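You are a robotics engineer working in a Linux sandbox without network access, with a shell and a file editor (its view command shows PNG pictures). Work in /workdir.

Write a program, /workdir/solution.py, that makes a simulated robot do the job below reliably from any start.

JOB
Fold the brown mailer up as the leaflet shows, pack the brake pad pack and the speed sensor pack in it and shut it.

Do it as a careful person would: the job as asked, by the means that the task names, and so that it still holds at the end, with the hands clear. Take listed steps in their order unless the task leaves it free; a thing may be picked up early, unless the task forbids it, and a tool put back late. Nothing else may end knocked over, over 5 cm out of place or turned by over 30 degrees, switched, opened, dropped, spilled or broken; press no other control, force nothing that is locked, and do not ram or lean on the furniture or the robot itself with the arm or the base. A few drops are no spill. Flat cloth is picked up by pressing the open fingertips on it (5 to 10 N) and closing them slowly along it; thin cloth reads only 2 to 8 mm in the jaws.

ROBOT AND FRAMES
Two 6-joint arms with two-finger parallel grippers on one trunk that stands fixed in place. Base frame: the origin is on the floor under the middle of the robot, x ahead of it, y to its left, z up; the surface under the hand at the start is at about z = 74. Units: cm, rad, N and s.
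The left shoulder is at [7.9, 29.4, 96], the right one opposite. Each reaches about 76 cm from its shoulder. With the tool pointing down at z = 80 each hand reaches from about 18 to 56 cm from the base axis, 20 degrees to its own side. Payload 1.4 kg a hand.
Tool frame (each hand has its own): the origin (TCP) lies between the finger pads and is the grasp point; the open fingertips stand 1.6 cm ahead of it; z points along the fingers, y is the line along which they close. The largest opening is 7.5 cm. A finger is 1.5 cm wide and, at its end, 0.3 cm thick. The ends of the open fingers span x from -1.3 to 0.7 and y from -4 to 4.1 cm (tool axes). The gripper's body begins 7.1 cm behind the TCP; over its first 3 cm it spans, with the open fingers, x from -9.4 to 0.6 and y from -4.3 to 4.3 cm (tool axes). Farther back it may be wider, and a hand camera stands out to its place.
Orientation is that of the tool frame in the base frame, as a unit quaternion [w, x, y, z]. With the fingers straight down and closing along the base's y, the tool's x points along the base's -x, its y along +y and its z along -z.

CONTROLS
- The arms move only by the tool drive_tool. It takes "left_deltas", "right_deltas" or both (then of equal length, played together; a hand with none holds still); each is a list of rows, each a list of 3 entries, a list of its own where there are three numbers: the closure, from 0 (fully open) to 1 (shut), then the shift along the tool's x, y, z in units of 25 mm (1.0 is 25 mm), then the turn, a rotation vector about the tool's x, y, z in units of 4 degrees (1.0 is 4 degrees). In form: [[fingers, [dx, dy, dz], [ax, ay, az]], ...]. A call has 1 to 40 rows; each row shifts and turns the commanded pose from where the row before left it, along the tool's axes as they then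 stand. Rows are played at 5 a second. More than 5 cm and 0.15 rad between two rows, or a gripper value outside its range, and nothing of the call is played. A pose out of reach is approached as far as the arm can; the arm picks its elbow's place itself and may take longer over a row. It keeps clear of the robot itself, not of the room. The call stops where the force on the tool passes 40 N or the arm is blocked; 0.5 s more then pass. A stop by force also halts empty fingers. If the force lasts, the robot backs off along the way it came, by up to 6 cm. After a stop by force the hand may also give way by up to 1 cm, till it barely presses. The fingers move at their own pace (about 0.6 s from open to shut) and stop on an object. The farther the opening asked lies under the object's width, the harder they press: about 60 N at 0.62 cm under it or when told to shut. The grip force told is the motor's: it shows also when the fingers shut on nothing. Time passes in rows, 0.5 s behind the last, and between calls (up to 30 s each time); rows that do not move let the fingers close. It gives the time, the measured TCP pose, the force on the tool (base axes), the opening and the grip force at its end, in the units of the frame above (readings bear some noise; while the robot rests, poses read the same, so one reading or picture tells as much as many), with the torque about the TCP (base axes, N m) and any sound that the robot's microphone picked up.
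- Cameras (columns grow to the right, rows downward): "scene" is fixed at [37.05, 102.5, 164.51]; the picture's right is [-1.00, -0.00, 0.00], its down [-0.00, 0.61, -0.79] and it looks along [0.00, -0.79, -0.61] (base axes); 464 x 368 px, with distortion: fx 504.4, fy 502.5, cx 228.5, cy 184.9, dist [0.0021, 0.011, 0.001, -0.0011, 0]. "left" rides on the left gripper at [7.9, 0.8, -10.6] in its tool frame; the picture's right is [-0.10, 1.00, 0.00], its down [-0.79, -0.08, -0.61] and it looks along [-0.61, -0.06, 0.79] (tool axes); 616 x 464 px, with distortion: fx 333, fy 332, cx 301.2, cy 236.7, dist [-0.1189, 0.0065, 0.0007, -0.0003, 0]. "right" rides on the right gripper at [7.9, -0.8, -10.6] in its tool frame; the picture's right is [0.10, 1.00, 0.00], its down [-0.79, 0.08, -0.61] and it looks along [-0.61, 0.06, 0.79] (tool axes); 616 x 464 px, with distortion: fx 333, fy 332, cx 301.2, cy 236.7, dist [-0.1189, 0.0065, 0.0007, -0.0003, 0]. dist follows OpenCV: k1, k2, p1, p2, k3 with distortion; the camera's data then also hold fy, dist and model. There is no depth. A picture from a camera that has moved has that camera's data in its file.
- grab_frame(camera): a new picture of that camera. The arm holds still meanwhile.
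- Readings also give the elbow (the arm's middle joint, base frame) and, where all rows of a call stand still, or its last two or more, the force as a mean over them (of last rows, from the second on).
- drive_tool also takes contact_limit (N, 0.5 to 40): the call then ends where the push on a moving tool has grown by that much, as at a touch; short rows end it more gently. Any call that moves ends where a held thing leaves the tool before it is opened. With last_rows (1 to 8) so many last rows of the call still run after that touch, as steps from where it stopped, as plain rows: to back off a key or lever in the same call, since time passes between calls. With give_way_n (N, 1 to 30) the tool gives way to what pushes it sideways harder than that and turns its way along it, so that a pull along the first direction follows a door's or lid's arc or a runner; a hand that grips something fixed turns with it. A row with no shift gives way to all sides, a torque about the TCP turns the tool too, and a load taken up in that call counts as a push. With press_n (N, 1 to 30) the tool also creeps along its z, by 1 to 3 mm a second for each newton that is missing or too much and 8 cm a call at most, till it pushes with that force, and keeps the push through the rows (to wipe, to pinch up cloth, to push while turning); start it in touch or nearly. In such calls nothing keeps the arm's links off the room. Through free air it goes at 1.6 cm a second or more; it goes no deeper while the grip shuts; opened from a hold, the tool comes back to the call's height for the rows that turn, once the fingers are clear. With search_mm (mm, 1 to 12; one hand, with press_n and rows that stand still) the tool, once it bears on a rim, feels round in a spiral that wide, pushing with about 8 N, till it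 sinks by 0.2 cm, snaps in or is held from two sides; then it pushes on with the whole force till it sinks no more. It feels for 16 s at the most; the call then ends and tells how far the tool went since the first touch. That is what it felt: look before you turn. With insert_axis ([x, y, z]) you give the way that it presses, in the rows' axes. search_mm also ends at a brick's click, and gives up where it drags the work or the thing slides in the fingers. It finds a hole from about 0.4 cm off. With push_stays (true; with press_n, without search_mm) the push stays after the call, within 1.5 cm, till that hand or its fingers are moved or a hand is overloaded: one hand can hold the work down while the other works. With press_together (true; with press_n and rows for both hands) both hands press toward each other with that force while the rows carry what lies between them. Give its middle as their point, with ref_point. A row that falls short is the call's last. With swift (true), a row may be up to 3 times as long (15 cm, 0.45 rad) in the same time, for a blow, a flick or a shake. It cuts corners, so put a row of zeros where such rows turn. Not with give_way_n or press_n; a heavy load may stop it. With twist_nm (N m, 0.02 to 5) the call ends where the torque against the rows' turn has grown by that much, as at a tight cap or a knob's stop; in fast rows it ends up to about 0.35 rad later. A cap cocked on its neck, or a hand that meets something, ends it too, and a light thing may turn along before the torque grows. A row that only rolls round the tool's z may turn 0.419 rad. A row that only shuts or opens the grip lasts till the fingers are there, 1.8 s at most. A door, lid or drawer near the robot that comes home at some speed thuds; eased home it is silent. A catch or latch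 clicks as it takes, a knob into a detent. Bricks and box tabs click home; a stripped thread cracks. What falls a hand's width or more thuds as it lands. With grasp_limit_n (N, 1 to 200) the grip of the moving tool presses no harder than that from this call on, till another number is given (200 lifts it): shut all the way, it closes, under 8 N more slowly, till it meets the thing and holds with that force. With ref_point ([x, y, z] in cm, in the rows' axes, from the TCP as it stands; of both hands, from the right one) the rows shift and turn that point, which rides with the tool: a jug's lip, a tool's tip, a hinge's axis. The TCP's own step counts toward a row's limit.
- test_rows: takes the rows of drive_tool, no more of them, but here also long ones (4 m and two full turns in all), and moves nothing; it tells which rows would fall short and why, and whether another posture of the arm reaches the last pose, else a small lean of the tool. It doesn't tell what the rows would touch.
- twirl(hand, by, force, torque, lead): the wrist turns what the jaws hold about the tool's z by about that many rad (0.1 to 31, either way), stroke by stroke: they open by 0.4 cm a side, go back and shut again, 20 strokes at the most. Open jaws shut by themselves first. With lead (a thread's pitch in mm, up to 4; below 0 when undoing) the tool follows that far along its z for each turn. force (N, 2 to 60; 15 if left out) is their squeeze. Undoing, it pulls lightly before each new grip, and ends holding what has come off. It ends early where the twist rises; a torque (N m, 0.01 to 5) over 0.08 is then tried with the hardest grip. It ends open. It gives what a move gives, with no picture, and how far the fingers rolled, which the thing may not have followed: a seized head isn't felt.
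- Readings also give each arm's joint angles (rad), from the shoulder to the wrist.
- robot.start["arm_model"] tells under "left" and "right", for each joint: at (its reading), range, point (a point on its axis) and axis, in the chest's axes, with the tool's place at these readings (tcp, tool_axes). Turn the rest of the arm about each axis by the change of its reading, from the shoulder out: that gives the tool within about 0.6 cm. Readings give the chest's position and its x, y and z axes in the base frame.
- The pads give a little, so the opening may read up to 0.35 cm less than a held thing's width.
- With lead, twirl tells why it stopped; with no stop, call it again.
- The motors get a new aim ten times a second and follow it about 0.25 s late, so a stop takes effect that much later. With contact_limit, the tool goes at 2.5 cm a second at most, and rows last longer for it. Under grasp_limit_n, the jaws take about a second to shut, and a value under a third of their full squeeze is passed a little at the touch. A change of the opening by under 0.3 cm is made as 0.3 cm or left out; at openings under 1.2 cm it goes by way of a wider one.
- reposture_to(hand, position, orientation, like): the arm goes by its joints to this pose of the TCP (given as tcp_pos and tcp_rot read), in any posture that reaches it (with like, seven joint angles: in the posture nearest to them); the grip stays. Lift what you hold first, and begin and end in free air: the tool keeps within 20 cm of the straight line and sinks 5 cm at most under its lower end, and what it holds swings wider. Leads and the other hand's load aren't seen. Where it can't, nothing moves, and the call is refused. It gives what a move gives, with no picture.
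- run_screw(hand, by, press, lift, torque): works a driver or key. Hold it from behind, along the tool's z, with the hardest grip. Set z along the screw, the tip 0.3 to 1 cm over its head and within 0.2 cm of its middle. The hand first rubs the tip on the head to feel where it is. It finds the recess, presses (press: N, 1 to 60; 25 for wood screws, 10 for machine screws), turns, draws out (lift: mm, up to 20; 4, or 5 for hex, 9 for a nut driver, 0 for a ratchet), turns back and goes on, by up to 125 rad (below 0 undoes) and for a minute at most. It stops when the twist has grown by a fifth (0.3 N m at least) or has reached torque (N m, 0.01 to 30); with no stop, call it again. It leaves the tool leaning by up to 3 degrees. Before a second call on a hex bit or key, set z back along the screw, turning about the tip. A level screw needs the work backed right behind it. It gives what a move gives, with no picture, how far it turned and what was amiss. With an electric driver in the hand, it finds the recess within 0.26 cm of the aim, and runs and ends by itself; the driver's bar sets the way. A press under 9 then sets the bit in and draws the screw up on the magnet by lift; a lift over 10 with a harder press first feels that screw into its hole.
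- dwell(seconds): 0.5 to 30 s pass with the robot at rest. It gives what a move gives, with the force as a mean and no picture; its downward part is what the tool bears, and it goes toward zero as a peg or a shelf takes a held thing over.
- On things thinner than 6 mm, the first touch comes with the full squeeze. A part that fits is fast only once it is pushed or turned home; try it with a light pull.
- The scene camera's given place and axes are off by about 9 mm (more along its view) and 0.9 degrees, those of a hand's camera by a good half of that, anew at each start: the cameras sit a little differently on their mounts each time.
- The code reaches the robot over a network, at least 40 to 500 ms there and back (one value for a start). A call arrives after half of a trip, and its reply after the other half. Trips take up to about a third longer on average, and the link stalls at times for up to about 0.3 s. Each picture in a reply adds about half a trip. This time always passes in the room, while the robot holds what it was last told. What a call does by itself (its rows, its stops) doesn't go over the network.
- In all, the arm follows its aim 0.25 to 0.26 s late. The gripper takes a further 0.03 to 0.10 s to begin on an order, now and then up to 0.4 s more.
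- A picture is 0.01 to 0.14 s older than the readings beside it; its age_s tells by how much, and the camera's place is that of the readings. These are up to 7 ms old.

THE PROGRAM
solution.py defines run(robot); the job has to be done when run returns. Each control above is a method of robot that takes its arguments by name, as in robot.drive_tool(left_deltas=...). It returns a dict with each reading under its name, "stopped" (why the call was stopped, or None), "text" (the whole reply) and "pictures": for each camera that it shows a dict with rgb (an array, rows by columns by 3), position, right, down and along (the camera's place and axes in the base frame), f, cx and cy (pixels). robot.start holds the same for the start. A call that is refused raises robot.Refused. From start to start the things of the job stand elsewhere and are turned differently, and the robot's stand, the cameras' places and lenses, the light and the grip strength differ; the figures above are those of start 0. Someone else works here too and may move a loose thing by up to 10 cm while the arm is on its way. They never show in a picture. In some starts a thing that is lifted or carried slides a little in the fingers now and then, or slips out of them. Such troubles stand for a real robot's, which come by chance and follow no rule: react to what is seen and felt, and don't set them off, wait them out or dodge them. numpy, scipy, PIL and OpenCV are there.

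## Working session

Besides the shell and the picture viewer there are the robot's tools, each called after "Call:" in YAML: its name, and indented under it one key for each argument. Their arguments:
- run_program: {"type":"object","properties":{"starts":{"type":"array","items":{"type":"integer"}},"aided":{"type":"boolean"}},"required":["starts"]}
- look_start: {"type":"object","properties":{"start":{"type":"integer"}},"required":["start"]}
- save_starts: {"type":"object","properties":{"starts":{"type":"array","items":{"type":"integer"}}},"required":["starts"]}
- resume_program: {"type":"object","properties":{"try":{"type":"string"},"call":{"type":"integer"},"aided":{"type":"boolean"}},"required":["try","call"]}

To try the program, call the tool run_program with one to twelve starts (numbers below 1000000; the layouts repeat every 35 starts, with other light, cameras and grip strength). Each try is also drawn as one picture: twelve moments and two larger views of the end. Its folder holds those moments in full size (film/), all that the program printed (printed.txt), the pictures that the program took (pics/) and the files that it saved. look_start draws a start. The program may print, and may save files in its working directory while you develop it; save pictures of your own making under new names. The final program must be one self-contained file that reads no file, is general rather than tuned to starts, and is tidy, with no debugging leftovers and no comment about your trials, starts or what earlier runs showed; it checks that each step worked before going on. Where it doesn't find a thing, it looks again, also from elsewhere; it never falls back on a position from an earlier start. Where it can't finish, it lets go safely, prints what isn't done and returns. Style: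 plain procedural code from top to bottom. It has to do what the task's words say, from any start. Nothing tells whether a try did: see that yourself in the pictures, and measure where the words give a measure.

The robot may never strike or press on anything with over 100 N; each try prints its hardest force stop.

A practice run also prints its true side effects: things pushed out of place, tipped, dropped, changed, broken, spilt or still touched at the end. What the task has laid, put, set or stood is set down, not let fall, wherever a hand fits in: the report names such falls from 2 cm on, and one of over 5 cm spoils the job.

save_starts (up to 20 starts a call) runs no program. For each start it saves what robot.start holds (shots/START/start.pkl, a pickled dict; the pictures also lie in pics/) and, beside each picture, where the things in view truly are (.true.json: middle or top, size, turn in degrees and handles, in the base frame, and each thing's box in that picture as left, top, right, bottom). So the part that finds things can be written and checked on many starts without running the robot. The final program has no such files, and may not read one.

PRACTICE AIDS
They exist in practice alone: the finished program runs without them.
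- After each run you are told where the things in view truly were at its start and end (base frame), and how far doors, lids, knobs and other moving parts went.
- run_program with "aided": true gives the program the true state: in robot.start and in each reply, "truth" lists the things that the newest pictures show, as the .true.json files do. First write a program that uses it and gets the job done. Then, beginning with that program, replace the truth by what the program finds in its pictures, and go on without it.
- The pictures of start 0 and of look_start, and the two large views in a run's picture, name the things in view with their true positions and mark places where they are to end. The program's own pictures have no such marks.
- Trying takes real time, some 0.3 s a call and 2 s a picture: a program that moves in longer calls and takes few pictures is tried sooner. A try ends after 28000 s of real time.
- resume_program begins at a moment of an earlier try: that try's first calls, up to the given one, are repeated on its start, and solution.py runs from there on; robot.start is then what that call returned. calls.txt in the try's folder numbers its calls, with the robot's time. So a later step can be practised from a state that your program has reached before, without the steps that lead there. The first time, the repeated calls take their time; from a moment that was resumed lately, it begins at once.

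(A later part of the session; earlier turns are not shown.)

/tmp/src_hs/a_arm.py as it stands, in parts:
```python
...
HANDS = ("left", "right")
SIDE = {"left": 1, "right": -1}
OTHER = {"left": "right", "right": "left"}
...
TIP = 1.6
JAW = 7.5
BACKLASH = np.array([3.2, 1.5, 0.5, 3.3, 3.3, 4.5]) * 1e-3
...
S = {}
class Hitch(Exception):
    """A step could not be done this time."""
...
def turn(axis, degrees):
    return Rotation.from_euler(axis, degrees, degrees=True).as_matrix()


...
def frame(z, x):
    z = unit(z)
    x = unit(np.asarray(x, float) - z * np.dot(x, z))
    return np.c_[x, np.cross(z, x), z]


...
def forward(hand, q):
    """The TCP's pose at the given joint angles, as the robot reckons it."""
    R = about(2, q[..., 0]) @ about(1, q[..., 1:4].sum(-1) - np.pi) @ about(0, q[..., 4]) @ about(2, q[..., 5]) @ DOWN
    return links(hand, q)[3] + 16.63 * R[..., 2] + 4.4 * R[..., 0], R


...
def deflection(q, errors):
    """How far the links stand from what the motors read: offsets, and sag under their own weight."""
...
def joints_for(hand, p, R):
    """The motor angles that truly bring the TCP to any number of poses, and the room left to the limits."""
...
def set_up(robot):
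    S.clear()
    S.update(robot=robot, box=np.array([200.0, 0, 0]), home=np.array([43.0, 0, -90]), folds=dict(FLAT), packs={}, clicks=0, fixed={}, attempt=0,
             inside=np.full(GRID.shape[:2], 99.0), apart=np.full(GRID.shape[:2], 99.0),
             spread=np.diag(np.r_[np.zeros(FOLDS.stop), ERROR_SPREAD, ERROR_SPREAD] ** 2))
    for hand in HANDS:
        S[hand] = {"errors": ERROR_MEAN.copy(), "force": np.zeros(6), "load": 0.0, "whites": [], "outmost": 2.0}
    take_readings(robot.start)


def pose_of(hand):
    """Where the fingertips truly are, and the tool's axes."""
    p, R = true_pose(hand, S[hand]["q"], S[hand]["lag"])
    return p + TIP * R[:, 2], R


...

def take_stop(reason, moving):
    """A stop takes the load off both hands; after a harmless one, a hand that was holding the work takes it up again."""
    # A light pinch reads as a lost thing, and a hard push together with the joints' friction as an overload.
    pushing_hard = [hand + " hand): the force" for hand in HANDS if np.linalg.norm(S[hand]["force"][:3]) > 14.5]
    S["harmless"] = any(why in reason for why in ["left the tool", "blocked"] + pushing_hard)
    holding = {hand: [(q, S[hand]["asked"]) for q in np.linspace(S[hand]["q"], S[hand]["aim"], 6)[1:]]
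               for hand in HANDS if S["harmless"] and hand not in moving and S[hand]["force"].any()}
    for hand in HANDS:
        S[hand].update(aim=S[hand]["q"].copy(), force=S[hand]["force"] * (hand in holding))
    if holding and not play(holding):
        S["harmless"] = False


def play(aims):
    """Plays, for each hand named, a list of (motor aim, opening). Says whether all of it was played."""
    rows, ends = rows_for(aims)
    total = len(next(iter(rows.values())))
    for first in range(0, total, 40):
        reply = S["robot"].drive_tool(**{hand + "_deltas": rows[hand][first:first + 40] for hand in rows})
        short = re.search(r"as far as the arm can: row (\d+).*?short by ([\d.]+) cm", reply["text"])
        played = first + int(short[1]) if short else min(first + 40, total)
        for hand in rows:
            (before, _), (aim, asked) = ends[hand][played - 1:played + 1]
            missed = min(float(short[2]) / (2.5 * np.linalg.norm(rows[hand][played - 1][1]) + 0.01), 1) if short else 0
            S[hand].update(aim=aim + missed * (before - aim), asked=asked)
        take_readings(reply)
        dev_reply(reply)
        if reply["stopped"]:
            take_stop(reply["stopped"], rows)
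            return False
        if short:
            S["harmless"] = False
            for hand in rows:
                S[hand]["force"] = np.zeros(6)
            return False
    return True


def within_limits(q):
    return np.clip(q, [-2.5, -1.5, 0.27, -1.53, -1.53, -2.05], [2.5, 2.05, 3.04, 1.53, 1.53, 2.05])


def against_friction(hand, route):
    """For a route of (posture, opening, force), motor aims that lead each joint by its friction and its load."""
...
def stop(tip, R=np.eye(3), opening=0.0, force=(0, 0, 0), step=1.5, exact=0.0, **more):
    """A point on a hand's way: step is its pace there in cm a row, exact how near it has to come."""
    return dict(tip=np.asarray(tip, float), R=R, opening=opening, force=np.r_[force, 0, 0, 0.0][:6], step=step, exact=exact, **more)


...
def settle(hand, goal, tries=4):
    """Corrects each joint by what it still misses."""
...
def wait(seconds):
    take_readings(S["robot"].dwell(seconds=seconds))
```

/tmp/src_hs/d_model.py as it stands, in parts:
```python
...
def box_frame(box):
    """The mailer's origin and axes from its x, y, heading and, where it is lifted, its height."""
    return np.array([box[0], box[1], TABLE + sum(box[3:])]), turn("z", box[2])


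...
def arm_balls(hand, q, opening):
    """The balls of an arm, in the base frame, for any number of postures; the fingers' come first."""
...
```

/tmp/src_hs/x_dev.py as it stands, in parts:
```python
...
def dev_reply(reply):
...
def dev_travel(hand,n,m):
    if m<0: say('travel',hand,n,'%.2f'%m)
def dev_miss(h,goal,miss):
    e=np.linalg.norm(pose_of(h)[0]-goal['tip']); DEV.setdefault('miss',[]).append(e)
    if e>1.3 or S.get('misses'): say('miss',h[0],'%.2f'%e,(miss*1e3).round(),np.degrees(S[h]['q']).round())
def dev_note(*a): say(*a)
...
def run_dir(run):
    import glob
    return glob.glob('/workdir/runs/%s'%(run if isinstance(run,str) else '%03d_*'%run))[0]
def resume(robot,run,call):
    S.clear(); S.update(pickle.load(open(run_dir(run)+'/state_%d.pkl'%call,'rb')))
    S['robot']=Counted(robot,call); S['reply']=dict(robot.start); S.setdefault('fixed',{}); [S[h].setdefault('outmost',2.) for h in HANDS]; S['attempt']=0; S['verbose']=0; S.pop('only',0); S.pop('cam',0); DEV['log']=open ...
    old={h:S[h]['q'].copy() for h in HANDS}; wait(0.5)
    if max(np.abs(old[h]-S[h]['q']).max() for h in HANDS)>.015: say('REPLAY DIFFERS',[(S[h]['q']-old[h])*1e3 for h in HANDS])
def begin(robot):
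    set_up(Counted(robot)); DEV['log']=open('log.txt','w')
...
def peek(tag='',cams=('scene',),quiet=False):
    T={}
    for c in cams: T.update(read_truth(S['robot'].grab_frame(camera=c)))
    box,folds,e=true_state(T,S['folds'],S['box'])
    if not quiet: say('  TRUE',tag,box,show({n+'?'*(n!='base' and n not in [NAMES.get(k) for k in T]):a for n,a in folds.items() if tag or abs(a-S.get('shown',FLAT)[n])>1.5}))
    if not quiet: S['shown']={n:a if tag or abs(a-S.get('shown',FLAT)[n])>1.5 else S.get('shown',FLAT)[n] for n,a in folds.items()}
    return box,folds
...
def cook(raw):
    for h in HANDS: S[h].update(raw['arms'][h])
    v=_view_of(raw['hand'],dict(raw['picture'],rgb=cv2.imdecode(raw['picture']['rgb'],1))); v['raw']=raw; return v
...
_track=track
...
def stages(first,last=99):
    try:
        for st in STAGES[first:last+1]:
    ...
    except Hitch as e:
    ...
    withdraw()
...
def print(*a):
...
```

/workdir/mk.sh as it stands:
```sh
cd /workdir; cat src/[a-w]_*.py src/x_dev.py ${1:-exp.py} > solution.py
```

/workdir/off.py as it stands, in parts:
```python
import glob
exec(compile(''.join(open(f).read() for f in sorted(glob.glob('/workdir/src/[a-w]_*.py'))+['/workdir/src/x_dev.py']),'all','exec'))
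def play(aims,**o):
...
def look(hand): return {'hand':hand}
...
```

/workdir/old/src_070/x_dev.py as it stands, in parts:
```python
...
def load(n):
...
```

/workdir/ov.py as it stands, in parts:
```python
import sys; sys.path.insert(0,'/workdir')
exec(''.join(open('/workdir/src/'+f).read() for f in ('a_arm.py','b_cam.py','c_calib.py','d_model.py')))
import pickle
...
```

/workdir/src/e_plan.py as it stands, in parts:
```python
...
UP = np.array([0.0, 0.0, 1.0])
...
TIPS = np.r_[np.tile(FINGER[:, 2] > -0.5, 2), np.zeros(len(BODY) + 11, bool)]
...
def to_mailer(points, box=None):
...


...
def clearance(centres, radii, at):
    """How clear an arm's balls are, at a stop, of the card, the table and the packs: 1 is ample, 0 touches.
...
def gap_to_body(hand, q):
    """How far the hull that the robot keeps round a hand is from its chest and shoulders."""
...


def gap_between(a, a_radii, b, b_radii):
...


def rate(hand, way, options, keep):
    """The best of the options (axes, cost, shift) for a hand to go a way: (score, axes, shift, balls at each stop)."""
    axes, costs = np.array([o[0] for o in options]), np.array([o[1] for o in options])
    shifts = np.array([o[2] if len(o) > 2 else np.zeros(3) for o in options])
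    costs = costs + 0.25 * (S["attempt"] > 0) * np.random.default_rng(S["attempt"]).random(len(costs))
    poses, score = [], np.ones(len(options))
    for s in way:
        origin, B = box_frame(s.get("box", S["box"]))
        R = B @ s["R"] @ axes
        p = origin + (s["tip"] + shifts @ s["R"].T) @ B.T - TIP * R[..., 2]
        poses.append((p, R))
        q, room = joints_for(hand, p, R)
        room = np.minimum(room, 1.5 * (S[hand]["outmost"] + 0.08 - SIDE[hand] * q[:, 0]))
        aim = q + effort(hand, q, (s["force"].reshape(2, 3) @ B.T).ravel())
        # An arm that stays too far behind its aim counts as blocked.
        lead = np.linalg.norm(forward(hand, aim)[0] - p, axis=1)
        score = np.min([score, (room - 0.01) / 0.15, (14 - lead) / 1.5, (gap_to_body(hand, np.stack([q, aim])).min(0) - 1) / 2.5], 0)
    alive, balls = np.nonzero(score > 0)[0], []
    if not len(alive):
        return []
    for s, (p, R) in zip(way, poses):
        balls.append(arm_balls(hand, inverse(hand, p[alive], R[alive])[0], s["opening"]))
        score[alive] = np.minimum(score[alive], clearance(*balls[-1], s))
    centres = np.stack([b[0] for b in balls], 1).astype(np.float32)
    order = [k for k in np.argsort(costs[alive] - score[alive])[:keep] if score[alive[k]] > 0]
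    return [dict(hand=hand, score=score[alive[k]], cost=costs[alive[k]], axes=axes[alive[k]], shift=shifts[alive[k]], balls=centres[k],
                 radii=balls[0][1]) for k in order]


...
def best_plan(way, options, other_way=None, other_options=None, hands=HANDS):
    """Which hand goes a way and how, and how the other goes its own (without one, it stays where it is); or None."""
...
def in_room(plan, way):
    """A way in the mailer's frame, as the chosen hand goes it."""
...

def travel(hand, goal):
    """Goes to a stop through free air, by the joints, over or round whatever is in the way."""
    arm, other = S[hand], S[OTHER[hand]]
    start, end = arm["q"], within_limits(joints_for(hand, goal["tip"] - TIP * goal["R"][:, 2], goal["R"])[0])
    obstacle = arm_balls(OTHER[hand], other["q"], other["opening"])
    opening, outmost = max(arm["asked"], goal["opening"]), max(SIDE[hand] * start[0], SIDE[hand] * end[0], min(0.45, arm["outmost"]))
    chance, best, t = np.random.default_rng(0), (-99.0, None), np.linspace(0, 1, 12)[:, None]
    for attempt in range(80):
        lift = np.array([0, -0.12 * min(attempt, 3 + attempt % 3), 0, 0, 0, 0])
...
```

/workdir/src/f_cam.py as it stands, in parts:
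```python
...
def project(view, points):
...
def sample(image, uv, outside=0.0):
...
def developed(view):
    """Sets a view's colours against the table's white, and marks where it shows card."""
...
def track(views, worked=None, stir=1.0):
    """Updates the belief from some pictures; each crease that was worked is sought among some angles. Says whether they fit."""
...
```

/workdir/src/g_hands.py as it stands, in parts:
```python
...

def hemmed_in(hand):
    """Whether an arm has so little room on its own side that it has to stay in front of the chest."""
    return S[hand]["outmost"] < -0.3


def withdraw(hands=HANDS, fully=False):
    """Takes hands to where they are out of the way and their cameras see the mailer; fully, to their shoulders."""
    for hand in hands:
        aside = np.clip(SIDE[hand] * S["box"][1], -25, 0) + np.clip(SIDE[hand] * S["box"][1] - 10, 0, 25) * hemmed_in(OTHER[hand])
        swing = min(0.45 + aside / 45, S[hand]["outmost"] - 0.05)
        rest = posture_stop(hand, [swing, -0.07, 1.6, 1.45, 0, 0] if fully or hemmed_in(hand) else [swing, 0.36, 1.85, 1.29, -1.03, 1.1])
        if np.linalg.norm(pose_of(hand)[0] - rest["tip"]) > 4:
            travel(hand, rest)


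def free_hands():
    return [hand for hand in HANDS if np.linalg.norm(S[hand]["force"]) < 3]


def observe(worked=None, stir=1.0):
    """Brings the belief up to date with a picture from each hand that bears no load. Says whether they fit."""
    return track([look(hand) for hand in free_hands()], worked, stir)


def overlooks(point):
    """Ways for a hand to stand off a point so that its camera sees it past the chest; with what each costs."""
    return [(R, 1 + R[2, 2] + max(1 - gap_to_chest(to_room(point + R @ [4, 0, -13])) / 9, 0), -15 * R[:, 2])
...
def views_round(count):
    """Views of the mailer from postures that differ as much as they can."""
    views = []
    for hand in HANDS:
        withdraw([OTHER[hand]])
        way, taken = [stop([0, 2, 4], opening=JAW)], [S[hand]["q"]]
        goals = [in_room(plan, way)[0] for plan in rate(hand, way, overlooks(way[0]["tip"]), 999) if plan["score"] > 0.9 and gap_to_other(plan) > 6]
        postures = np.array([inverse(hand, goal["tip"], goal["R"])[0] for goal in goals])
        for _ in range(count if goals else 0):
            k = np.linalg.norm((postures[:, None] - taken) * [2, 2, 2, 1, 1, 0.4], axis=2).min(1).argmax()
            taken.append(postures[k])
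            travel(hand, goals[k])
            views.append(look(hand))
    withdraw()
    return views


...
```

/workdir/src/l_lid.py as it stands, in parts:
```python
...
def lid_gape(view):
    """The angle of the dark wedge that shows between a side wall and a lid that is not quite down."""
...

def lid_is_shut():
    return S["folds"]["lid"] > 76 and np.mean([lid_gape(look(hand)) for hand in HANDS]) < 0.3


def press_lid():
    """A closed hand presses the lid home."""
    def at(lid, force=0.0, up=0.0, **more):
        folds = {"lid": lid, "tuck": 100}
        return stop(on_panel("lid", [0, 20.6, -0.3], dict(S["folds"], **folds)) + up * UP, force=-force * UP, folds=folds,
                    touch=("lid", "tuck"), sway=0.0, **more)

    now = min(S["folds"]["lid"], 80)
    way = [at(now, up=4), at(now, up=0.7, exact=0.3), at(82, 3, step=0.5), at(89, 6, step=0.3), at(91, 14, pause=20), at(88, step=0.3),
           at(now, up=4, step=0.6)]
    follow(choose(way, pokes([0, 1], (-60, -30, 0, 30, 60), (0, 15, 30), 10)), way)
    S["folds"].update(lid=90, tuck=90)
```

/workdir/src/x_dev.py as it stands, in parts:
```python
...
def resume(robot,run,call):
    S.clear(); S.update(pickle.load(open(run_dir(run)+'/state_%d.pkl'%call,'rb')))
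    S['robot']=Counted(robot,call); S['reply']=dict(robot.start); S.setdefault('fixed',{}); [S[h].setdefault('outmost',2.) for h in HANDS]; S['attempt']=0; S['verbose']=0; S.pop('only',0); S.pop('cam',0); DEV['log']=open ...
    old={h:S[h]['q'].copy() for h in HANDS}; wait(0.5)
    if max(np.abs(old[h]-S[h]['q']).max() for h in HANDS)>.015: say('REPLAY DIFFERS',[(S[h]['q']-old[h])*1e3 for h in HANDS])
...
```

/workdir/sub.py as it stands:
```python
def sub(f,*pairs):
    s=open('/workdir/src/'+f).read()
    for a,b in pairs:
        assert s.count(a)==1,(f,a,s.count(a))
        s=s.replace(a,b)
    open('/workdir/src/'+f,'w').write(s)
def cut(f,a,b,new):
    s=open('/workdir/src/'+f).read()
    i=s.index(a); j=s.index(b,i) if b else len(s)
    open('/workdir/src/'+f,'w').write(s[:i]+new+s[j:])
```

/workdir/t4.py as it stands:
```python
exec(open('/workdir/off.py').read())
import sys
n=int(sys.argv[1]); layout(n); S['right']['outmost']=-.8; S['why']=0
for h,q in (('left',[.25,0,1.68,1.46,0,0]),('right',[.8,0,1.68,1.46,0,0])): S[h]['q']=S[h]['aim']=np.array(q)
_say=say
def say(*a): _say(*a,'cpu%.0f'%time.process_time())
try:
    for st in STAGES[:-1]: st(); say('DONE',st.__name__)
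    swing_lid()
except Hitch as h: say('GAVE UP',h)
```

View /workdir/v/a.png

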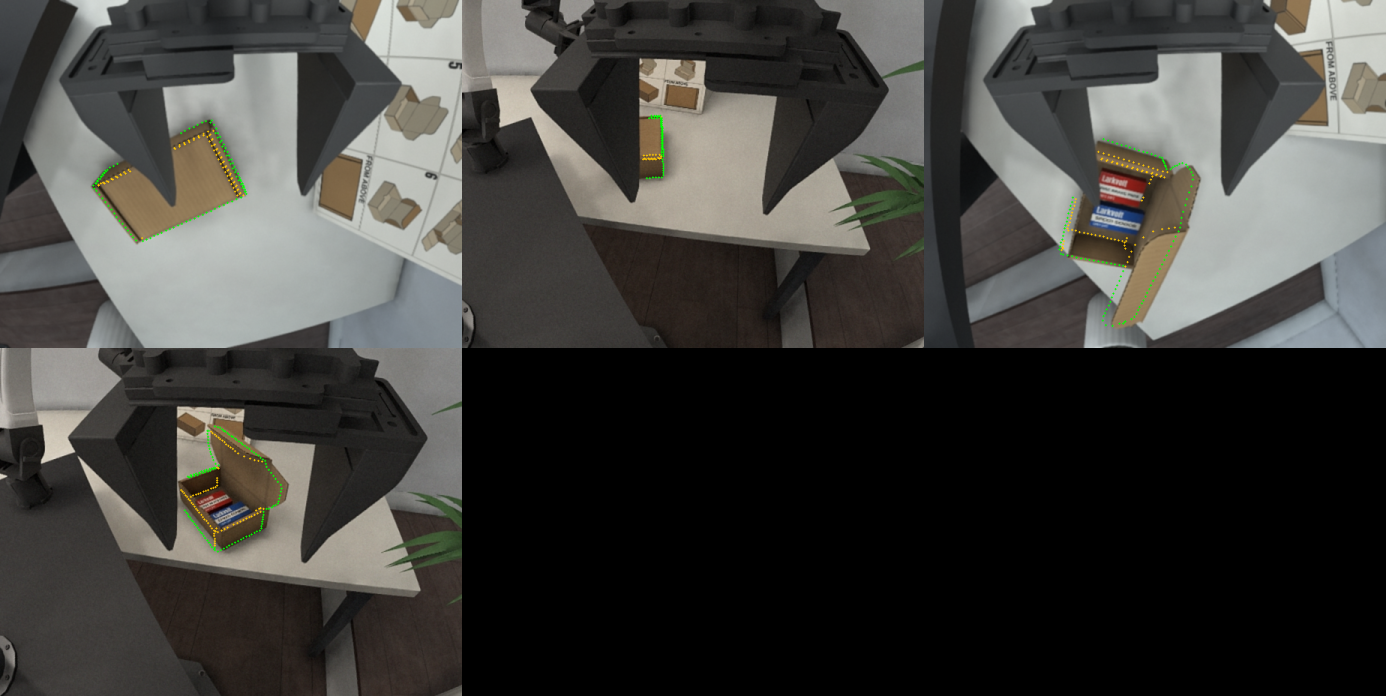

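```bash
cd /workdir && cat > t.py <<'E'
exec(open('/workdir/sub.py').read())
sub('a_arm.py',('"outmost": 2.0}','"outmost": 2.0, "bumps": []}'),
('''def take_stop(reason, moving):
''','''def hemmed_in(hand):
    """Whether an arm has so little room on its own side that it has to stay in front of the chest."""
    return S[hand]["outmost"] < -0.3


def room_outside(hand, q):
    """How far any number of postures are from the leaves on an arm's outer side, and from where it has bumped into something."""
    swing = SIDE[hand] * q[..., 0]
    room = S[hand]["outmost"] + 0.08 - swing
    for bump in S[hand]["bumps"]:
        room = np.minimum(room, np.maximum(SIDE[hand] * bump[0] - 0.01 - swing, np.abs(q[..., 1] - bump[1] - 0.03) - 0.15))
    return room


def note_bump(hand, reason):
    """Notes the posture of an arm that something holds up on its outer side."""
    arm = S[hand]
    by_leaves = hemmed_in(hand) and SIDE[hand] * arm["q"][0] > arm["outmost"] - 0.12 and not arm["force"].any()
    held_up = hand + " hand): the arm was blocked" in reason if reason else SIDE[hand] * (arm["aim"][0] - arm["q"][0]) > 0.035
    if held_up and (by_leaves or "upper arm on something outside" in reason):
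        arm["bumps"].append(arm["q"][:2])
        dev_note("bump", hand, arm["q"] * 100)


def take_stop(reason, moving):
'''),
('''        dev_reply(reply)
''','''        dev_reply(reply)
        for hand in rows:
            note_bump(hand, reply["stopped"] or "")
'''),
('''def within_limits(q):
    return np.clip(q, [-2.5, -1.5, 0.27, -1.53, -1.53, -2.05], [2.5, 2.05, 3.04, 1.53, 1.53, 2.05])
''','''def within_limits(q, margin=0.0):
    return np.clip(q, np.add([-2.5, -1.5, 0.27, -1.53, -1.53, -2.05], margin), np.subtract([2.5, 2.05, 3.04, 1.53, 1.53, 2.05], margin))
'''))
cut('g_hands.py','def hemmed_in(','def withdraw(','')
sub('e_plan.py',('1.5 * (S[hand]["outmost"] + 0.08 - SIDE[hand] * q[:, 0]))','1.5 * room_outside(hand, q))'))
cut('e_plan.py','def travel(',None,'''def free_route(hand, end, opening):
    """The corners of a route by the joints to a posture, over or round whatever is in the way."""
    arm, other, side = S[hand], S[OTHER[hand]], SIDE[hand]
    start, obstacle = arm["q"], arm_balls(OTHER[hand], other["q"], other["opening"])
    outmost = arm["outmost"] - 0.15 if hemmed_in(hand) else max(side * start[0], side * end[0], min(0.45, arm["outmost"]))
    chance, best, t = np.random.default_rng(0), (-99.0, None), np.linspace(0, 1, 12)[:, None]
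    for attempt in range(80):
        lift = np.array([0, -0.12 * min(attempt, 3 + attempt % 3), 0, 0, 0, 0])
        vias = [within_limits(q + lift + chance.normal(0, [0.3, 0.15, 0.15, 0.2, 0.2, 0.3]) * (attempt > 5), 0.06) for q in (start, end)]
        for via in vias:
            via[0] = side * min(side * via[0], outmost)
        corners = [start] + vias + [end]
        path = np.concatenate([a + (b - a) * t for a, b in zip(corners[:-1], corners[1:])])
        centres, radii = arm_balls(hand, path + deflection(start, arm["errors"]), opening)
        clear = np.min([clearance(centres, radii + arm["load"] * TIPS, {}) / 2.5, gap_between(centres, radii, *obstacle) / 5,
                        gap_to_body(hand, path) / 2.5, room_outside(hand, path) / 0.04], 0)
        tips = forward(hand, path)[0]
        needed = np.minimum(min(clear[0], 1) + np.linalg.norm(tips - tips[0], axis=1) / 8 - 0.15,
                            min(clear[-1], 1) + np.linalg.norm(tips - tips[-1], axis=1) / 8 - 0.15)
        margin = (clear - np.minimum(needed, 1)).min()
        if margin > best[0]:
            best = margin, corners
        if margin >= 0:
            break
    dev_travel(hand, attempt, best[0])
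    return best[1]


def travel(hand, goal):
    """Goes to a stop through free air. An arm that is held up goes back the way it came."""
    arm = S[hand]
    start, end = arm["q"], within_limits(joints_for(hand, goal["tip"] - TIP * goal["R"][:, 2], goal["R"])[0])
    corners, route, bumps = free_route(hand, end, max(arm["asked"], goal["opening"])), [], len(arm["bumps"])
    for a, b in zip(corners[:-1], corners[1:]):
        rows = int(np.ceil(max(np.linalg.norm(forward(hand, a)[0] - forward(hand, b)[0]) / 3.5, np.abs(a - b).max() / 0.125)))
        route += [(a + (b - a) * k / rows, arm["asked"], np.zeros(6)) for k in range(1, rows + 1)]
    route.append((end, goal["opening"], np.zeros(6)))
    if not play({hand: against_friction(hand, route)}) and np.abs(end - arm["q"]).max() > 0.1 or len(arm["bumps"]) > bumps:
        gone = int(np.argmin([np.abs(q - arm["q"]).max() for q, _, _ in route]))
        play({hand: against_friction(hand, route[:gone][::-1] + [(start, *route[0][1:])])})
        raise Hitch("the %s arm was stopped on its way" % hand)
    # In free air, what the joints miss tells how far the motors' aim has strayed from where it is thought to be.
    miss = end - arm["q"] + BACKLASH * arm["lag"]
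    dev_miss(hand, goal, miss)
    arm["aim"] = arm["aim"] - np.clip(0.8 * miss - 0.5 * np.clip(miss, -0.012, 0.012), -0.06, 0.06) * (not arm["load"])
    if goal["exact"]:
        settle(hand, goal)


def reaches(hand, goal):
    """Goes to a stop that can be done without. Says whether it got there."""
    try:
        travel(hand, goal)
    except Hitch:
        return False
    return True
''')
sub('g_hands.py',('''            travel(hand, goals[k])
            views.append(look(hand))
''','''            if reaches(hand, goals[k]):
                views.append(look(hand))
'''),('''        if np.linalg.norm(pose_of(hand)[0] - rest["tip"]) > 4:
            travel(hand, rest)
''','''        if np.linalg.norm(pose_of(hand)[0] - rest["tip"]) > 4 and not reaches(hand, rest):
            travel(hand, rest)
'''))
sub('x_dev.py',("[S[h].setdefault('outmost',2.) for h in HANDS]","[S[h].setdefault('bumps',[]) for h in HANDS]"))
s=open('off.py').read().replace("[S[h].setdefault('outmost',2.) for h in HANDS]","[S[h].setdefault('bumps',[]) for h in HANDS]"); open('off.py','w').write(s)
s=open('t4.py').read().replace("S['why']=0","S['why']=0; S['right']['bumps']=eval(sys.argv[2])"); open('t4.py','w').write(s)
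E
python3 t.py; (timeout 570 python3 t4.py 13 "[(.86,.76)]" > v/t13.txt 2>&1 & timeout 570 python3 t4.py 13 "[(.86,.76),(.84,.88)]" > v/t33.txt 2>&1; wait); cut -c1-100 v/t13.txt | grep -v "more room" | uniq; echo; cut -c1-100 v/t33.txt | grep -E "home|GAVE|DONE|places" | uniq
```

```text
t0 places [ 38.   24.  175.6] [ 41.  20. -90.] cpu12
t3 plan left 1.00 [ 0. -1.  0.] tilt0 az0  cpu12
t26 carried speed [22. 63. 74.] cpu12
t28 plan left 0.86 [-5. -8.  0.] tilt0 az0 | [-4. 24.  0.] tilt28 az180 cpu13
t103 DONE lay_out cpu14
t103 plan left 0.71 [3. 0. 0.] tilt90 az110 | [3.  9.2 0. ] tilt28 az-60 cpu14
t150 travel right 79 -1.49 cpu15
t177 plan left 1.00 [0. 0. 0.] tilt90 az90  cpu15
t194 plan left 0.63 [0. 0. 0.] tilt35 az70 | [14.  0.  0.] tilt15 az120 cpu20
t194 travel right 79 -0.52 cpu21
t230 DONE fold_front_and_back cpu21
t230 home [  46.5   26.  -160. ] 0.29357026258437435 cpu149
t230 plan left 1.00 [0. 0. 0.] tilt90 az90  cpu150
t245 plan right 0.26 [0. 0. 0.] tilt55 az-160 | [-3.  0.  0.] tilt90 az90 cpu151
t279 home [ 39.5  26.  -94. ] 0.3010084779980275 cpu322
t279 plan left 1.00 [0. 0. 0.] tilt90 az90  cpu322
t294 plan right 0.22 [0. 0. 0.] tilt45 az180 | [-6.  0.  0.] tilt90 az70 cpu323
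t333 home [ 38.  22. -57.] 0.6420761783698663 cpu357
t333 plan left 1.00 [0. 0. 0.] tilt90 az90  cpu358
t350 plan left 0.64 [0. 0. 0.] tilt35 az10 | [6. 0. 0.] tilt90 az110 cpu359
t383 home [ 38.  26. -83.] 0.7810088832624644 cpu375
t383 plan left 1.00 [0. 0. 0.] tilt90 az90  cpu375
t400 plan left 0.61 [0. 0. 0.] tilt35 az-20 | [6. 0. 0.] tilt90 az110 cpu376
t423 DONE fold_ears cpu376
t423 plan left 0.46 [0. 0. 0.] tilt30 az90 | [6. 0. 0.] tilt90 az110 cpu376
t454 home [ 36.  32. -98.] 0.7184041198233395 cpu378
t454 plan left 1.00 [0. 0. 0.] tilt90 az90  cpu378
t473 plan right 0.72 [0. 0. 0.] tilt10 az90 | [-6.  0.  0.] tilt90 az90 cpu378
t519 home [  48.   14. -124.] 0.3198099326604087 cpu400
t519 plan left 1.00 [0. 0. 0.] tilt90 az90  cpu401
t535 plan right 0.32 [0.  0.5 0. ] tilt45 az90 | [0. 0. 0.] tilt90 az-40 cpu401
t589 home [ 43.  12. -98.] 0.6696241500618032 cpu406
t589 plan left 1.00 [0. 0. 0.] tilt90 az90  cpu407
t603 plan left 0.67 [0.  0.5 0. ] tilt40 az90 | [ 0. -1.  0.] tilt45 az90 cpu407
t649 DONE fold_sides cpu407
t649 plan left 1.00 [ 0. -1.  0.] tilt0 az0  cpu407
t666 carried brake [10. 69. 74.] cpu407
t670 plan left 0.67 [ 0. -1.  0.] tilt30 az90  cpu407
t687 slid [0. 0. 0.] {'miss': 9} cpu407
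t694 carried brake [43.9 14.9 74.3] cpu407
t699 plan left 0.89 [ 0. -1.  0.] tilt30 az90  cpu407
t715 slid [0. 0. 0.] {'miss': 9} cpu408
t722 carried speed [43.1  9.  74.3] cpu408
t726 DONE pack_both cpu408
t726 home [ 39.5   6.  -98. ] 0.8226756698873365 cpu411
t726 plan left 1.00 [0. 0. 0.] tilt90 az90  cpu411
t746 plan left 0.82 [-4.  0.  0.] tilt90 az-50 | [4. 0. 0.] tilt90 az120 cpu411
t778 plan left 1.00 [-4.  0.  0.] tilt0 az0  cpu411
t800 plan left 0.60 [0. 0. 0.] tilt90 az-40 | [4. 0. 0.] tilt90 az120 cpu412
t838 home [  43.   22. -146.] 0.6693415280984891 cpu421
t838 plan right 0.34 [4. 0. 0.] tilt90 az130  cpu421
t858 plan left 1.00 [-4.  0.  0.] tilt90 az90  cpu422
t872 plan right 0.67 [ 0.  -1.2  0. ] tilt90 az-170 | [-2.  0.  0.] tilt90 az90 cpu422
t915 DONE fold_lid cpu422
t915 plan left 0.42 [0. 0. 0.] tilt0 az0  cpu422

t0 places [ 38.   24.  175.6] [ 41.  20. -90.] cpu11
t103 DONE lay_out cpu13
t234 DONE fold_front_and_back cpu19
t234 home [  46.5   26.  -160. ] 0.29357026258437435 cpu148
t283 home [ 39.5  26.  -94. ] 0.3010084779980275 cpu320
t337 home [ 38.  22. -57.] 0.6420761783698663 cpu355
t387 home [ 38.  26. -83.] 0.7810088832624644 cpu373
t427 DONE fold_ears cpu374
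t458 home [ 36.  32. -98.] 0.7184041198233395 cpu376
t523 home [  48.   14. -124.] 0.3198099326604087 cpu398
t593 home [ 43.  12. -98.] 0.6696241500618032 cpu404
t653 DONE fold_sides cpu405
t730 DONE pack_both cpu406
t730 home [ 39.5   6.  -98. ] 0.8226756698873365 cpu408
t842 home [  43.   22. -146.] 0.6693415280984891 cpu417
t919 DONE fold_lid cpu419
```

```bash
cd /workdir && cat > t.py <<'E'
import glob; exec(compile(''.join(open(f).read() for f in sorted(glob.glob('/workdir/src/[a-w]_*.py'))+['/workdir/src/x_dev.py']),'all','exec'))
for run in sorted(glob.glob('runs/14[47]_*')+glob.glob('runs/139_*')):
    for f in sorted(glob.glob(run+'/obs_*.pkl'))[-4:]:
        d=pickle.load(open(f,'rb'))
        if d['S']['folds']['lid']<70 or 'lid' not in d['T'] or len(d['raws'])!=2 or not d['worked']: continue
        S.clear(); S.update(d['S']); S['reply']={'t':0}; S['robot']=None
        vs=[cook(r) for r in d['raws']]; _track(vs,d['worked'],d['stir']); out=[]
        for v in vs:
            v=developed(v); o,B=box_frame(S['box']); e=to_mailer(v['p'])
            P=np.array([(np.sign(e[0])*8.3,y,z) for y in np.linspace(-4.2,4.2,9) for z in (5.5,6.5,7.5)])
            out.append('%s eye%s clear%.2f gape %.2f'%(v['hand'][0],e.round(),sample(v['clear'],project(v,o+P@B.T)).mean(),lid_gape(v)))
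        print(run[5:],'lid',d['T']['lid']['now'],' | '.join(out))
E
python3 t.py
```

```text
144_start1026 lid 86.5 l eye[-33.  -4.  38.] clear1.00 gape 2.46 | r eye[33. -5. 38.] clear1.00 gape 2.68
144_start1026 lid 90.9 l eye[-33.  -4.  38.] clear1.00 gape -4.50 | r eye[33. -5. 38.] clear1.00 gape -2.91
144_start1027 lid 91.3 l eye[-33.  -5.  37.] clear1.00 gape -4.91 | r eye[33. -2. 38.] clear1.00 gape -3.91
144_start1030 lid 91.3 l eye[-34.  -8.  38.] clear1.00 gape -3.50 | r eye[28. -3. 38.] clear1.00 gape -3.14
144_start1032 lid 90.0 l eye[-34.  -5.  37.] clear1.00 gape -2.05 | r eye[32. -6. 37.] clear1.00 gape -2.05
144_start1033 lid 89.4 l eye[-33.  -5.  37.] clear1.00 gape -0.09 | r eye[33. -4. 37.] clear1.00 gape -0.91
144_start1034 lid 77.9 l eye[-32.  -3.  38.] clear1.00 gape 10.19 | r eye[34. -5. 38.] clear1.00 gape 10.87
144_start1034 lid 91.2 l eye[-32.  -3.  38.] clear1.00 gape -4.59 | r eye[34. -5. 38.] clear1.00 gape -1.77
144_start1042 lid 91.0 l eye[-34. -11.  37.] clear1.00 gape -4.00 | r eye[28. -6. 37.] clear1.00 gape -3.27
147_start26 lid 91.3 l eye[-11. -14.  39.] clear1.00 gape 5.68 | r eye[53.  7. 42.] clear0.44 gape 31.83
147_start26 lid 90.8 l eye[-11. -14.  38.] clear1.00 gape 3.73 | r eye[53.  7. 42.] clear0.41 gape 31.38
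147_start33 lid 91.1 l eye[-12. -14.  38.] clear1.00 gape 6.68 | r eye[52.  6. 41.] clear0.67 gape 28.65
147_start33 lid 90.7 l eye[-12. -14.  38.] clear1.00 gape 4.50 | r eye[52.  5. 41.] clear0.67 gape 28.65
```

```bash
cd /workdir && cat > t.py <<'E'
exec(open('/workdir/sub.py').read())
cut('l_lid.py','def lid_is_shut(','def press_lid(','''def side_views():
    """Views of the side walls from outside and above, as far as the hands can take them."""
    for side in (1, -1):
        way, options = [stop([9 * side, 0, 6], opening=JAW)], []
        for aside, roll, nearer in np.ndindex(3, 12, 3):
            line = turn("z", 15 * aside - 15) @ [-0.6 * side, 0, -0.8]
            R = frame(line, UP) @ turn("z", 30 * roll) @ turn("y", 48)
            options.append((R, abs(aside - 1) / 8 + nearer / 10, (6 * nearer - 38) * line - R @ [7.9, 0, -12.2]))
        plan = best_plan(way, options)
        if plan and reaches(plan["hand"], in_room(plan, way)[0]):
            view = look(plan["hand"])
            withdraw()
            if track([view]):
                yield view


def lid_is_shut():
    gapes = [lid_gape(view) for view in side_views()] if S["folds"]["lid"] > 76 else []
    dev_note("gapes", np.array(gapes))
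    return bool(gapes) and np.mean(gapes) < 0.3


''')
E
python3 t.py; grep -n "MARK" runs/144_start1026/log.txt | tail -4; grep -n "MARK" runs/147_start26/log.txt | tail -7;  grep -n "MARK" runs/144_start1033/log.txt | tail -3; cat > exp.py <<'E'
def run(robot):
    import sys
    for r,c in CASES:
        d=pickle.load(open(run_dir(r)+'/state_%d.pkl'%c,'rb'))
        j=robot.start['left_joint angles']
        if abs(-j[0]-d['left']['q'][0])<.01 and abs(j[1]-d['left']['q'][1])<.01: break
    resume(robot,r,c)
    stages(6); peek('end',('left','right'))
E
ls runs/144_start1026/state_* | tail -30 | tr '\n' ' '
```

```text
135:t1276 MARK fold_lid call 632
143:t1358 MARK shut the lid call 686
147:t1399 MARK shut the lid call 699
149:t1399 MARK shut_lid call 701
206:t1677 MARK fold a wing call 816
208:t1677 MARK fold_lid call 816
212:t1758 MARK shut the lid call 859
216:t1806 MARK shut the lid call 875
220:t1853 MARK shut the lid call 891
224:t1899 MARK shut the lid call 907
228:t1942 MARK shut the lid call 923
121:t1282 MARK fold_lid call 592
129:t1367 MARK shut the lid call 643
131:t1367 MARK shut_lid call 645
runs/144_start1026/state_122.pkl runs/144_start1026/state_170.pkl runs/144_start1026/state_181.pkl runs/144_start1026/state_201.pkl runs/144_start1026/state_231.pkl runs/144_start1026/state_246.pkl runs/144_start1026/state_252.pkl runs/144_start1026/state_271.pkl runs/144_start1026/state_277.pkl runs/144_start1026/state_292.pkl runs/144_start1026/state_320.pkl runs/144_start1026/state_338.pkl runs/144_start1026/state_394.pkl runs/144_start1026/state_452.pkl runs/144_start1026/state_47.pkl runs/144_start1026/state_473.pkl runs/144_start1026/state_498.pkl runs/144_start1026/state_523.pkl runs/144_start1026/state_535.pkl runs/144_start1026/state_581.pkl runs/144_start1026/state_632.pkl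 runs/144_start1026/state_65.pkl runs/144_start1026/state_686.pkl runs/144_start1026/state_699.pkl runs/144_start1026/state_701.pkl runs/144_start1026/state_82.pkl runs/144_start1026/state_99.pkl 
```

```bash
cd /workdir && cat > exp.py <<'E'
CASES=[('144_start1026',686,6),('147_start26',859,6)]
def run(robot):
    if robot.start['t']<1:
        begin(robot); stages(0); wait(10); peek('end',('left','right')); return
    def t_of(r,c): return float([l for l in open(run_dir(r)+'/calls.txt') if l.split()[0]==str(c)][0].split()[1])
    r,c,st=min(CASES,key=lambda k:abs(t_of(*k[:2])-robot.start['t']))
    resume(robot,r,c)
    stages(st); peek('end',('left','right'))
E
sh mk.sh
```

```text
(no output)
```

Call:
resume_program:
  try: "144_start1026"
  call: 686
  aided: true

```text
start 1026: the program ran to its end; ended at 1436 s after 26 calls; force stops 1, the hardest at 40 N; side effects: none; picture: runs/148_start1026/film.png
truly, at the start (base frame, cm): brown mailer middle [42.0, -9.7, 74.1], turned -89.0 degrees; brake pad pack middle [57.9, 17.4, 74.8], turned 6.0 degrees; brown mailer inside top [42.4, -9.7, 74.3], turned -89.0 degrees; speed sensor pack middle [52.7, -36.0, 74.8], turned 84.0 degrees; folded riding shorts middle [43.8, 74.0, 76.4], turned -89.0 degrees; brown mailer right inner wall middle [42.2, -28.3, 74.1], turned to 0.0 degrees (shut 90.0, open 0.0); folded riding shorts middle [43.1, 74.3, 74.8], turned -91.0 degrees; brown mailer right front ear middle [33.7, -21.3, 74.1], turned to -0.0 degrees (shut 90.0, open 0.0); brown mailer right wall top middle [42.2, -25.2, 74.1], turned to 0.0 degrees (shut 90.0, open 0.0); brown mailer right outer wall middle [42.2, -21.9, 74.1], turned to -0.0 degrees (shut 90.0, open 0.0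); brown mailer left inner wall middle [41.8, 9.0, 74.1], turned to 0.0 degrees (shut 90.0, open 0.0)
truly, at the end (base frame, cm): brown mailer right wall top middle [39.6, -8.8, 80.0], turned to 81.8 degrees (shut 90.0, open 0.0); brown mailer left wall top middle [40.1, 9.2, 80.0], turned to 80.7 degrees (shut 90.0, open 0.0); brown mailer right outer wall middle [39.6, -9.1, 77.1], turned to 89.6 degrees (shut 90.0, open 0.0); brown mailer right lid wing middle [39.7, -7.9, 77.6], turned to 92.2 degrees (shut 90.0, open 0.0); brown mailer left outer wall middle [40.1, 9.6, 77.1], turned to 89.6 degrees (shut 90.0, open 0.0); brown mailer left lid wing middle [40.1, 8.4, 77.6], turned to 91.2 degrees (shut 90.0, open 0.0); brown mailer lid middle [39.9, 0.2, 79.7], turned to 91.2 degrees (shut 90.0, open 0.0); brown mailer back wall middle [45.5, 0.1, 77.1], turned to 91.1 degrees (shut 90.0, open 0.0); brown mailer front wall middle [34.2, 0.4, 77.0], turned to 89.4 degrees (shut 90.0, open 0.0)
truly, parts that move: brown mailer right inner wall turns from 90 (shut) to 0 (open) degrees: 0 at the start, 0 to 108.1 on the way, 97.4 at the end; brown mailer right front ear turns from 90 (shut) to 0 (open) degrees: -0 at the start, -11.5 to 166.9 on the way, 89.5 at the end; brown mailer right wall top turns from 90 (shut) to 0 (open) degrees: 0 at the start, -1.2 to 99.1 on the way, 81.8 at the end; brown mailer right outer wall turns from 90 (shut) to 0 (open) degrees: -0 at the start, -1.2 to 90.5 on the way, 89.6 at the end; brown mailer left inner wall turns from 90 (shut) to 0 (open) degrees: 0 at the start, 0 to 110.7 on the way, 98.5 at the end; brown mailer left front ear turns from 90 (shut) to 0 (open) degrees: -0 at the start, -11.5 to 164.8 on the way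, 89.5 at the end; brown mailer left wall top turns from 90 (shut) to 0 (open) degrees: 0 at the start, 0 to 99.6 on the way, 80.7 at the end; brown mailer left outer wall turns from 90 (shut) to 0 (open) degrees: -0 at the start, -0.6 to 90.5 on the way, 89.6 at the end
```

Call:
run_program:
  starts: [13]
  aided: true

```text
start 13: the program crashed; ended at 453 s after 220 calls; force stops 5, the hardest at 42 N; side effects: palm is still touched; picture: runs/149_start13/film.png
truly, at the start (base frame, cm): brown mailer middle [27.2, 40.3, 74.1], turned -170.0 degrees; brake pad pack middle [1.4, 56.0, 74.8], turned -91.0 degrees; brown mailer inside top [27.3, 39.9, 74.3], turned -170.0 degrees; speed sensor pack middle [40.5, 9.7, 74.8], turned -143.0 degrees; brown mailer back wall middle [28.7, 31.8, 74.1], turned to -0.0 degrees (shut 90.0, open 0.0); brown mailer tuck flap middle [31.6, 15.7, 74.1], turned to -0.0 degrees (shut 90.0, open 0.0); brown mailer left back ear middle [40.0, 34.0, 74.1], turned to 0.0 degrees (shut 90.0, open 0.0); brown mailer left outer wall middle [39.3, 42.4, 74.1], turned to -0.0 degrees (shut 90.0, open 0.0); brown mailer left wall top middle [42.5, 43.0, 74.1], turned to 0.0 degrees (shut 90.0, open 0.0); brown mailer front wall middle [25.8, 48.7, 74.1], turned to 0.0 degrees (shut 90.0, open 0.0); brown mailer lid middle [30.2, 23.6, 74.1], turned to -0.0 degrees (shut 90.0, open 0.0); brown mailer left front ear middle [37.1, 50.5, 74.1], turned to -0.0 degrees (shut 90.0, open 0.0); brown mailer left lid wing middle [40.4, 25.3, 74.1], turned to 0.0 degrees (shut 90.0, open 0.0); brown mailer left inner wall middle [45.6, 43.5, 74.1], turned to 0.0 degrees (shut 90.0, open 0.0); brown mailer right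 back ear middle [17.4, 30.0, 74.1], turned to 0.0 degrees (shut 90.0, open 0.0); brown mailer right outer wall middle [15.2, 38.1, 74.1], turned to -0.0 degrees (shut 90.0, open 0.0)
truly, at the end (base frame, cm): brown mailer middle [46.1, 20.6, 74.1], turned -159.0 degrees; brake pad pack middle [1.4, 56.0, 74.8], turned -91.0 degrees; brown mailer inside top [46.3, 20.3, 74.3], turned -159.0 degrees; speed sensor pack middle [21.3, 63.4, 74.8], turned -116.0 degrees; brown mailer front wall middle [44.0, 26.3, 77.0], turned to 82.4 degrees (shut 90.0, open 0.0); brown mailer right front ear middle [33.2, 22.4, 76.9], turned to -2.7 degrees (shut 90.0, open 0.0); brown mailer right lid wing middle [40.3, 6.9, 84.3], turned to 0.4 degrees (shut 90.0, open 0.0); brown mailer left front ear middle [54.7, 30.4, 76.9], turned to -2.7 degrees (shut 90.0, open 0.0); brown mailer lid middle [49.9, 10.5, 84.2], turned to -0.0 degrees (shut 90.0, open 0.0); leaflet middle [47.2, 61.8, 87.3], turned -40.0 degrees; brown mailer right outer wall middle [34.7, 16.3, 74.2], turned to 0.2 degrees (shut 90.0, open 0.0); brown mailer tuck flap middle [51.2, 7.1, 91.3], turned to -0.0 degrees (shut 90.0, open 0.0); brown mailer right wall top middle [31.6, 15.2, 74.2], turned to 0.8 degrees (shut 90.0, open 0.0); brown mailer back wall middle [48.6, 14.1, 76.7], turned to 62.9 degrees (shut 90.0, open 0.0); brown mailer right back ear middle [37.8, 10.1, 76.6], turned to 0.1 degrees (shut 90.0, open 0.0); brown mailer left outer wall middle [57.6, 24.9, 74.2], turned to 0.1 degrees (shut 90.0, open 0.0)
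truly, parts that move: brown mailer back wall turns from 90 (shut) to 0 (open) degrees: -0 at the start, -0 to 135.5 on the way, 62.9 at the end; brown mailer tuck flap turns from 90 (shut) to 0 (open) degrees: -0 at the start, -0 to -0 on the way, -0 at the end; brown mailer left back ear turns from 90 (shut) to 0 (open) degrees: 0 at the start, -0.5 to 0.9 on the way, 0.1 at the end; brown mailer left outer wall turns from 90 (shut) to 0 (open) degrees: -0 at the start, -1.3 to 1.9 on the way, 0.1 at the end; brown mailer left wall top turns from 90 (shut) to 0 (open) degrees: 0 at the start, 0 to 0 on the way, 0 at the end; brown mailer front wall turns from 90 (shut) to 0 (open) degrees: 0 at the start, -13 to 143.9 on the way, 82.4 at the end; brown mailer lid turns from 90 (shut) to 0 (open) degrees: -0 at the start, -0 to 0.5 on the way, -0 at the end; brown mailer left front ear turns from 90 (shut) to 0 (open) degrees: -0 at the start, -16.1 to -0 on the way, -2.7 at the end
fold the back ear: the hands need more room for this
fold the back ear: the right arm was stopped on its way
GAVE UP the right arm was stopped on its way
Traceback (most recent call last):
  File "solution.py", line 2388, in run
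    begin(robot); stages(0); wait(10); peek('end',('left','right')); return
                  ~~~~~~^^^
  File "solution.py", line 2379, in stages
    withdraw()
    ~~~~~~~~^^
  File "solution.py", line 1125, in withdraw
    travel(hand, rest)
    ~~~~~~^^^^^^^^^^^^
  File "solution.py", line 723, in travel
    raise Hitch("the %s arm was stopped on its way" % hand)
<run_path>.Hitch: the right arm was stopped on its way
```

```bash
cd /workdir && cut -c1-150 runs/148_start1026/log.txt; echo; sed -n '/DONE lay_out/,$p' runs/149_start13/log.txt | cut -c1-190; grep bump runs/149_start13/log.txt | head -3
```

```text
t1370  obs690 r 0.84  [ 39.7   0.5 -90.7] err[-0.2  0.3  1. ] wing-=88/91 lid=83/86 
t1381  obs693 l 0.85  [ 39.8   0.  -91.5] err[-0.  -0.2  0.1] wing-=88/91 lid=82/86 
t1381 gapes [2.6 3.5]
t1381 plan left 1.00 [0. 0. 0.] tilt15 az90 
t1387  obs696 lr 0.93  [ 39.8   0.2 -91.5] err[-0.1  0.   0.2] tuck=89/93 wing-=88/91 
t1422  obs705 lr 0.90  [ 39.8   0.1 -91.4] err[-0.1 -0.1  0.2] wing-=88/91 lid=83/91 
t1422 MARK shut the lid call 705
t1424  obs707 r 0.84  [ 39.9   0.1 -90.8] err[ 0.  -0.1  0.8] wing-=88/91 lid=82/91 
t1435  obs710 l 0.90  [ 39.8  -0.1 -91.7] err[-0.1 -0.3 -0.1] wing-=88/91 lid=80/91 
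t1435 gapes [-2.6 -1.8]
t1435 DONE shut_lid front=90 back=91 lid=80 tuck=90 fe+=90 be+=90 wing+=89 outer+=90 top+=82 inner+=98 fe-=90 be-=90 wing-=88 outer-=90 top-=82 inner-
t1435 MARK shut_lid call 710
t1435   TRUE end [ 39.9   0.2 -91.6] front?=90 back?=91 lid=91 tuck?=90 fe+=90 be+=90 wing+=92 outer+=90 top+=82 inner+=97 fe-?=90 be-=90 wing-=91 out

t180 DONE lay_out 
t180 MARK lay_out call 85
t180 plan left 0.42 [0. 0. 0.] tilt90 az100 | [5.  8.4 0. ] tilt28 az-90
t185 miss r 1.39 [  1.  -8. -29.  14.  -4.   6.] [ 52.  45.  95.  10.  17. -94.]
t185  obs88 lr 0.90  [  38.1   23.3 -186.7] err[-0.2 -1.1 -1.4]  
t197  obs94 l 0.63  [  38.3   23.4 -186.7] err[-0.1 -1.  -1.2]  
t223  obs112 l 0.86  [  38.5   23.2 -187.2] err[ 0.1 -1.1 -1.6] back=18/18 base=18/18 
t238 travel right 79 -0.18
t272  obs132 lr 0.87  [  38.    23.5 -187.1] err[-0.2 -0.9 -1.3] front=65/63 back=62/64 base=0/0 
t272 MARK raise the front and back walls call 132
t272 plan left 1.00 [0. 0. 0.] tilt90 az90 
t279  obs135 lr 0.84  [  38.2   23.5 -187. ] err[ 0.  -0.9 -1.3]  
t296  obs146 lr 0.89  [ 40.8  19.6 -89.3] err[-0.3 -1.1 -0.9]  
t296 MARK bring the box home call 146
t296 plan left 0.41 [0. 0. 0.] tilt35 az70 | [14.   3.5  0. ] tilt15 az90
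t305 miss r 2.84 [ 12. -41. 144. -34.   9.  -3.] [ 49.  69.  34.  56. -10.  12.]
t305  obs149 lr 0.90  [ 41.   20.  -89.3] err[-0.1 -0.7 -1. ]  
t317  obs153 l 0.78  [ 41.2  19.8 -89.3] err[ 0.1 -0.8 -0.9]  
t351  obs175 lr 0.87  [ 41.9  19.9 -93.5] err[-0.1 -1.  -1.1] fe-=-7/-3 front=82/82 
t351 MARK stand the front wall up call 175
t351 DONE fold_front_and_back front=82 back=64 fe+=-7 fe-=-7
t351 MARK fold_front_and_back call 175
t351 home [  46.   20. -160.] 0.5038913892987034
t351 ! fold the back ear: the hands need more room for this
t351  obs177 lr 0.91  [ 42.   20.  -93.4] err[ 0.  -0.9 -1. ] fe-=-7/-3 
t351 MARK fold the back ear call 177
t351 plan left 1.00 [0. 0. 0.] tilt90 az90 
t386  obs180 lr 0.87  [ 42.1  20.  -93.7] err[ 0.1 -0.8 -1.4] fe-=-6/-3 
t406  obs196 lr 0.90  [  46.1   19.9 -160.4] err[-0.1 -0.8 -1.2] fe-=-6/-3 
t406 MARK bring the box home call 196
t406 plan right 0.54 [0. 0. 0.] tilt55 az-150 | [-3.  0.  0.] tilt90 az90
t411  obs199 lr 0.83  [  46.3   19.9 -160.3] err[ 0.2 -0.8 -1.1]  
t427 bump right [ 81.   44.2 257.3 -85.   56.4 168.1]
t432 STOP row 23 (right hand): the force on the tool passed its limit at 42 N (the readin 
t432   at right [ 22.5  -6.5 100. ] [31.3 16.9 26. ] q [ 0.9 -0.2  1.9  1.   0.2  0.3] F [1.1 0.9 2.9] want [0. 0. 0.] eadings are from after the stop); the commanded pose is now the measure
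t432 ! fold the back ear: the right arm was stopped on its way
t442 STOP row 7 (right hand): the force on the tool passed its limit at 41 N (the reading 
t442   at right [23.5 -8.  97.8] [30.9 18.6 23.8] q [ 0.9 -0.   1.8  1.1  0.1  0.3] F [7.5 6.  2.2] want [0. 0. 0.] adings are from after the stop); the commanded pose is now the measured on
t445 STOP row 8 (right hand): the force on the tool passed its limit at 40 N (the reading 
t445   at right [22.5 -8.  98.5] [31.8 18.2 24.5] q [ 0.9 -0.1  1.8  1.1  0.1  0.3] F [3.9 2.2 1. ] want [0. 0. 0.] adings are from after the stop); the commanded pose is now the measured on
t447 GAVE UP the right arm was stopped on its way
t447 ! GAVE UP the right arm was stopped on its way
t449 STOP row 7 (right hand): the force on the tool passed its limit at 40 N (the reading 
t449   at right [22.6 -7.6 98.7] [31.6 17.9 24.7] q [ 0.9 -0.1  1.8  1.1  0.2  0.3] F [5.1 2.4 1.2] want [0. 0. 0.] adings are from after the stop); the commanded pose is now the measured on
t452 STOP row 8 (right hand): the force on the tool passed its limit at 40 N (the reading 
t452   at right [22.3 -7.3 99.1] [31.8 17.5 25.1] q [ 0.9 -0.1  1.8  1.1  0.2  0.3] F [ 2.6  1.2 -1.2] want [0. 0. 0.] adings are from after the stop); the commanded pose is now the measured
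t157 bump right [  83.4   91.5   75.9   99.5   29.2 -102.1]
t427 bump right [ 81.   44.2 257.3 -85.   56.4 168.1]
```

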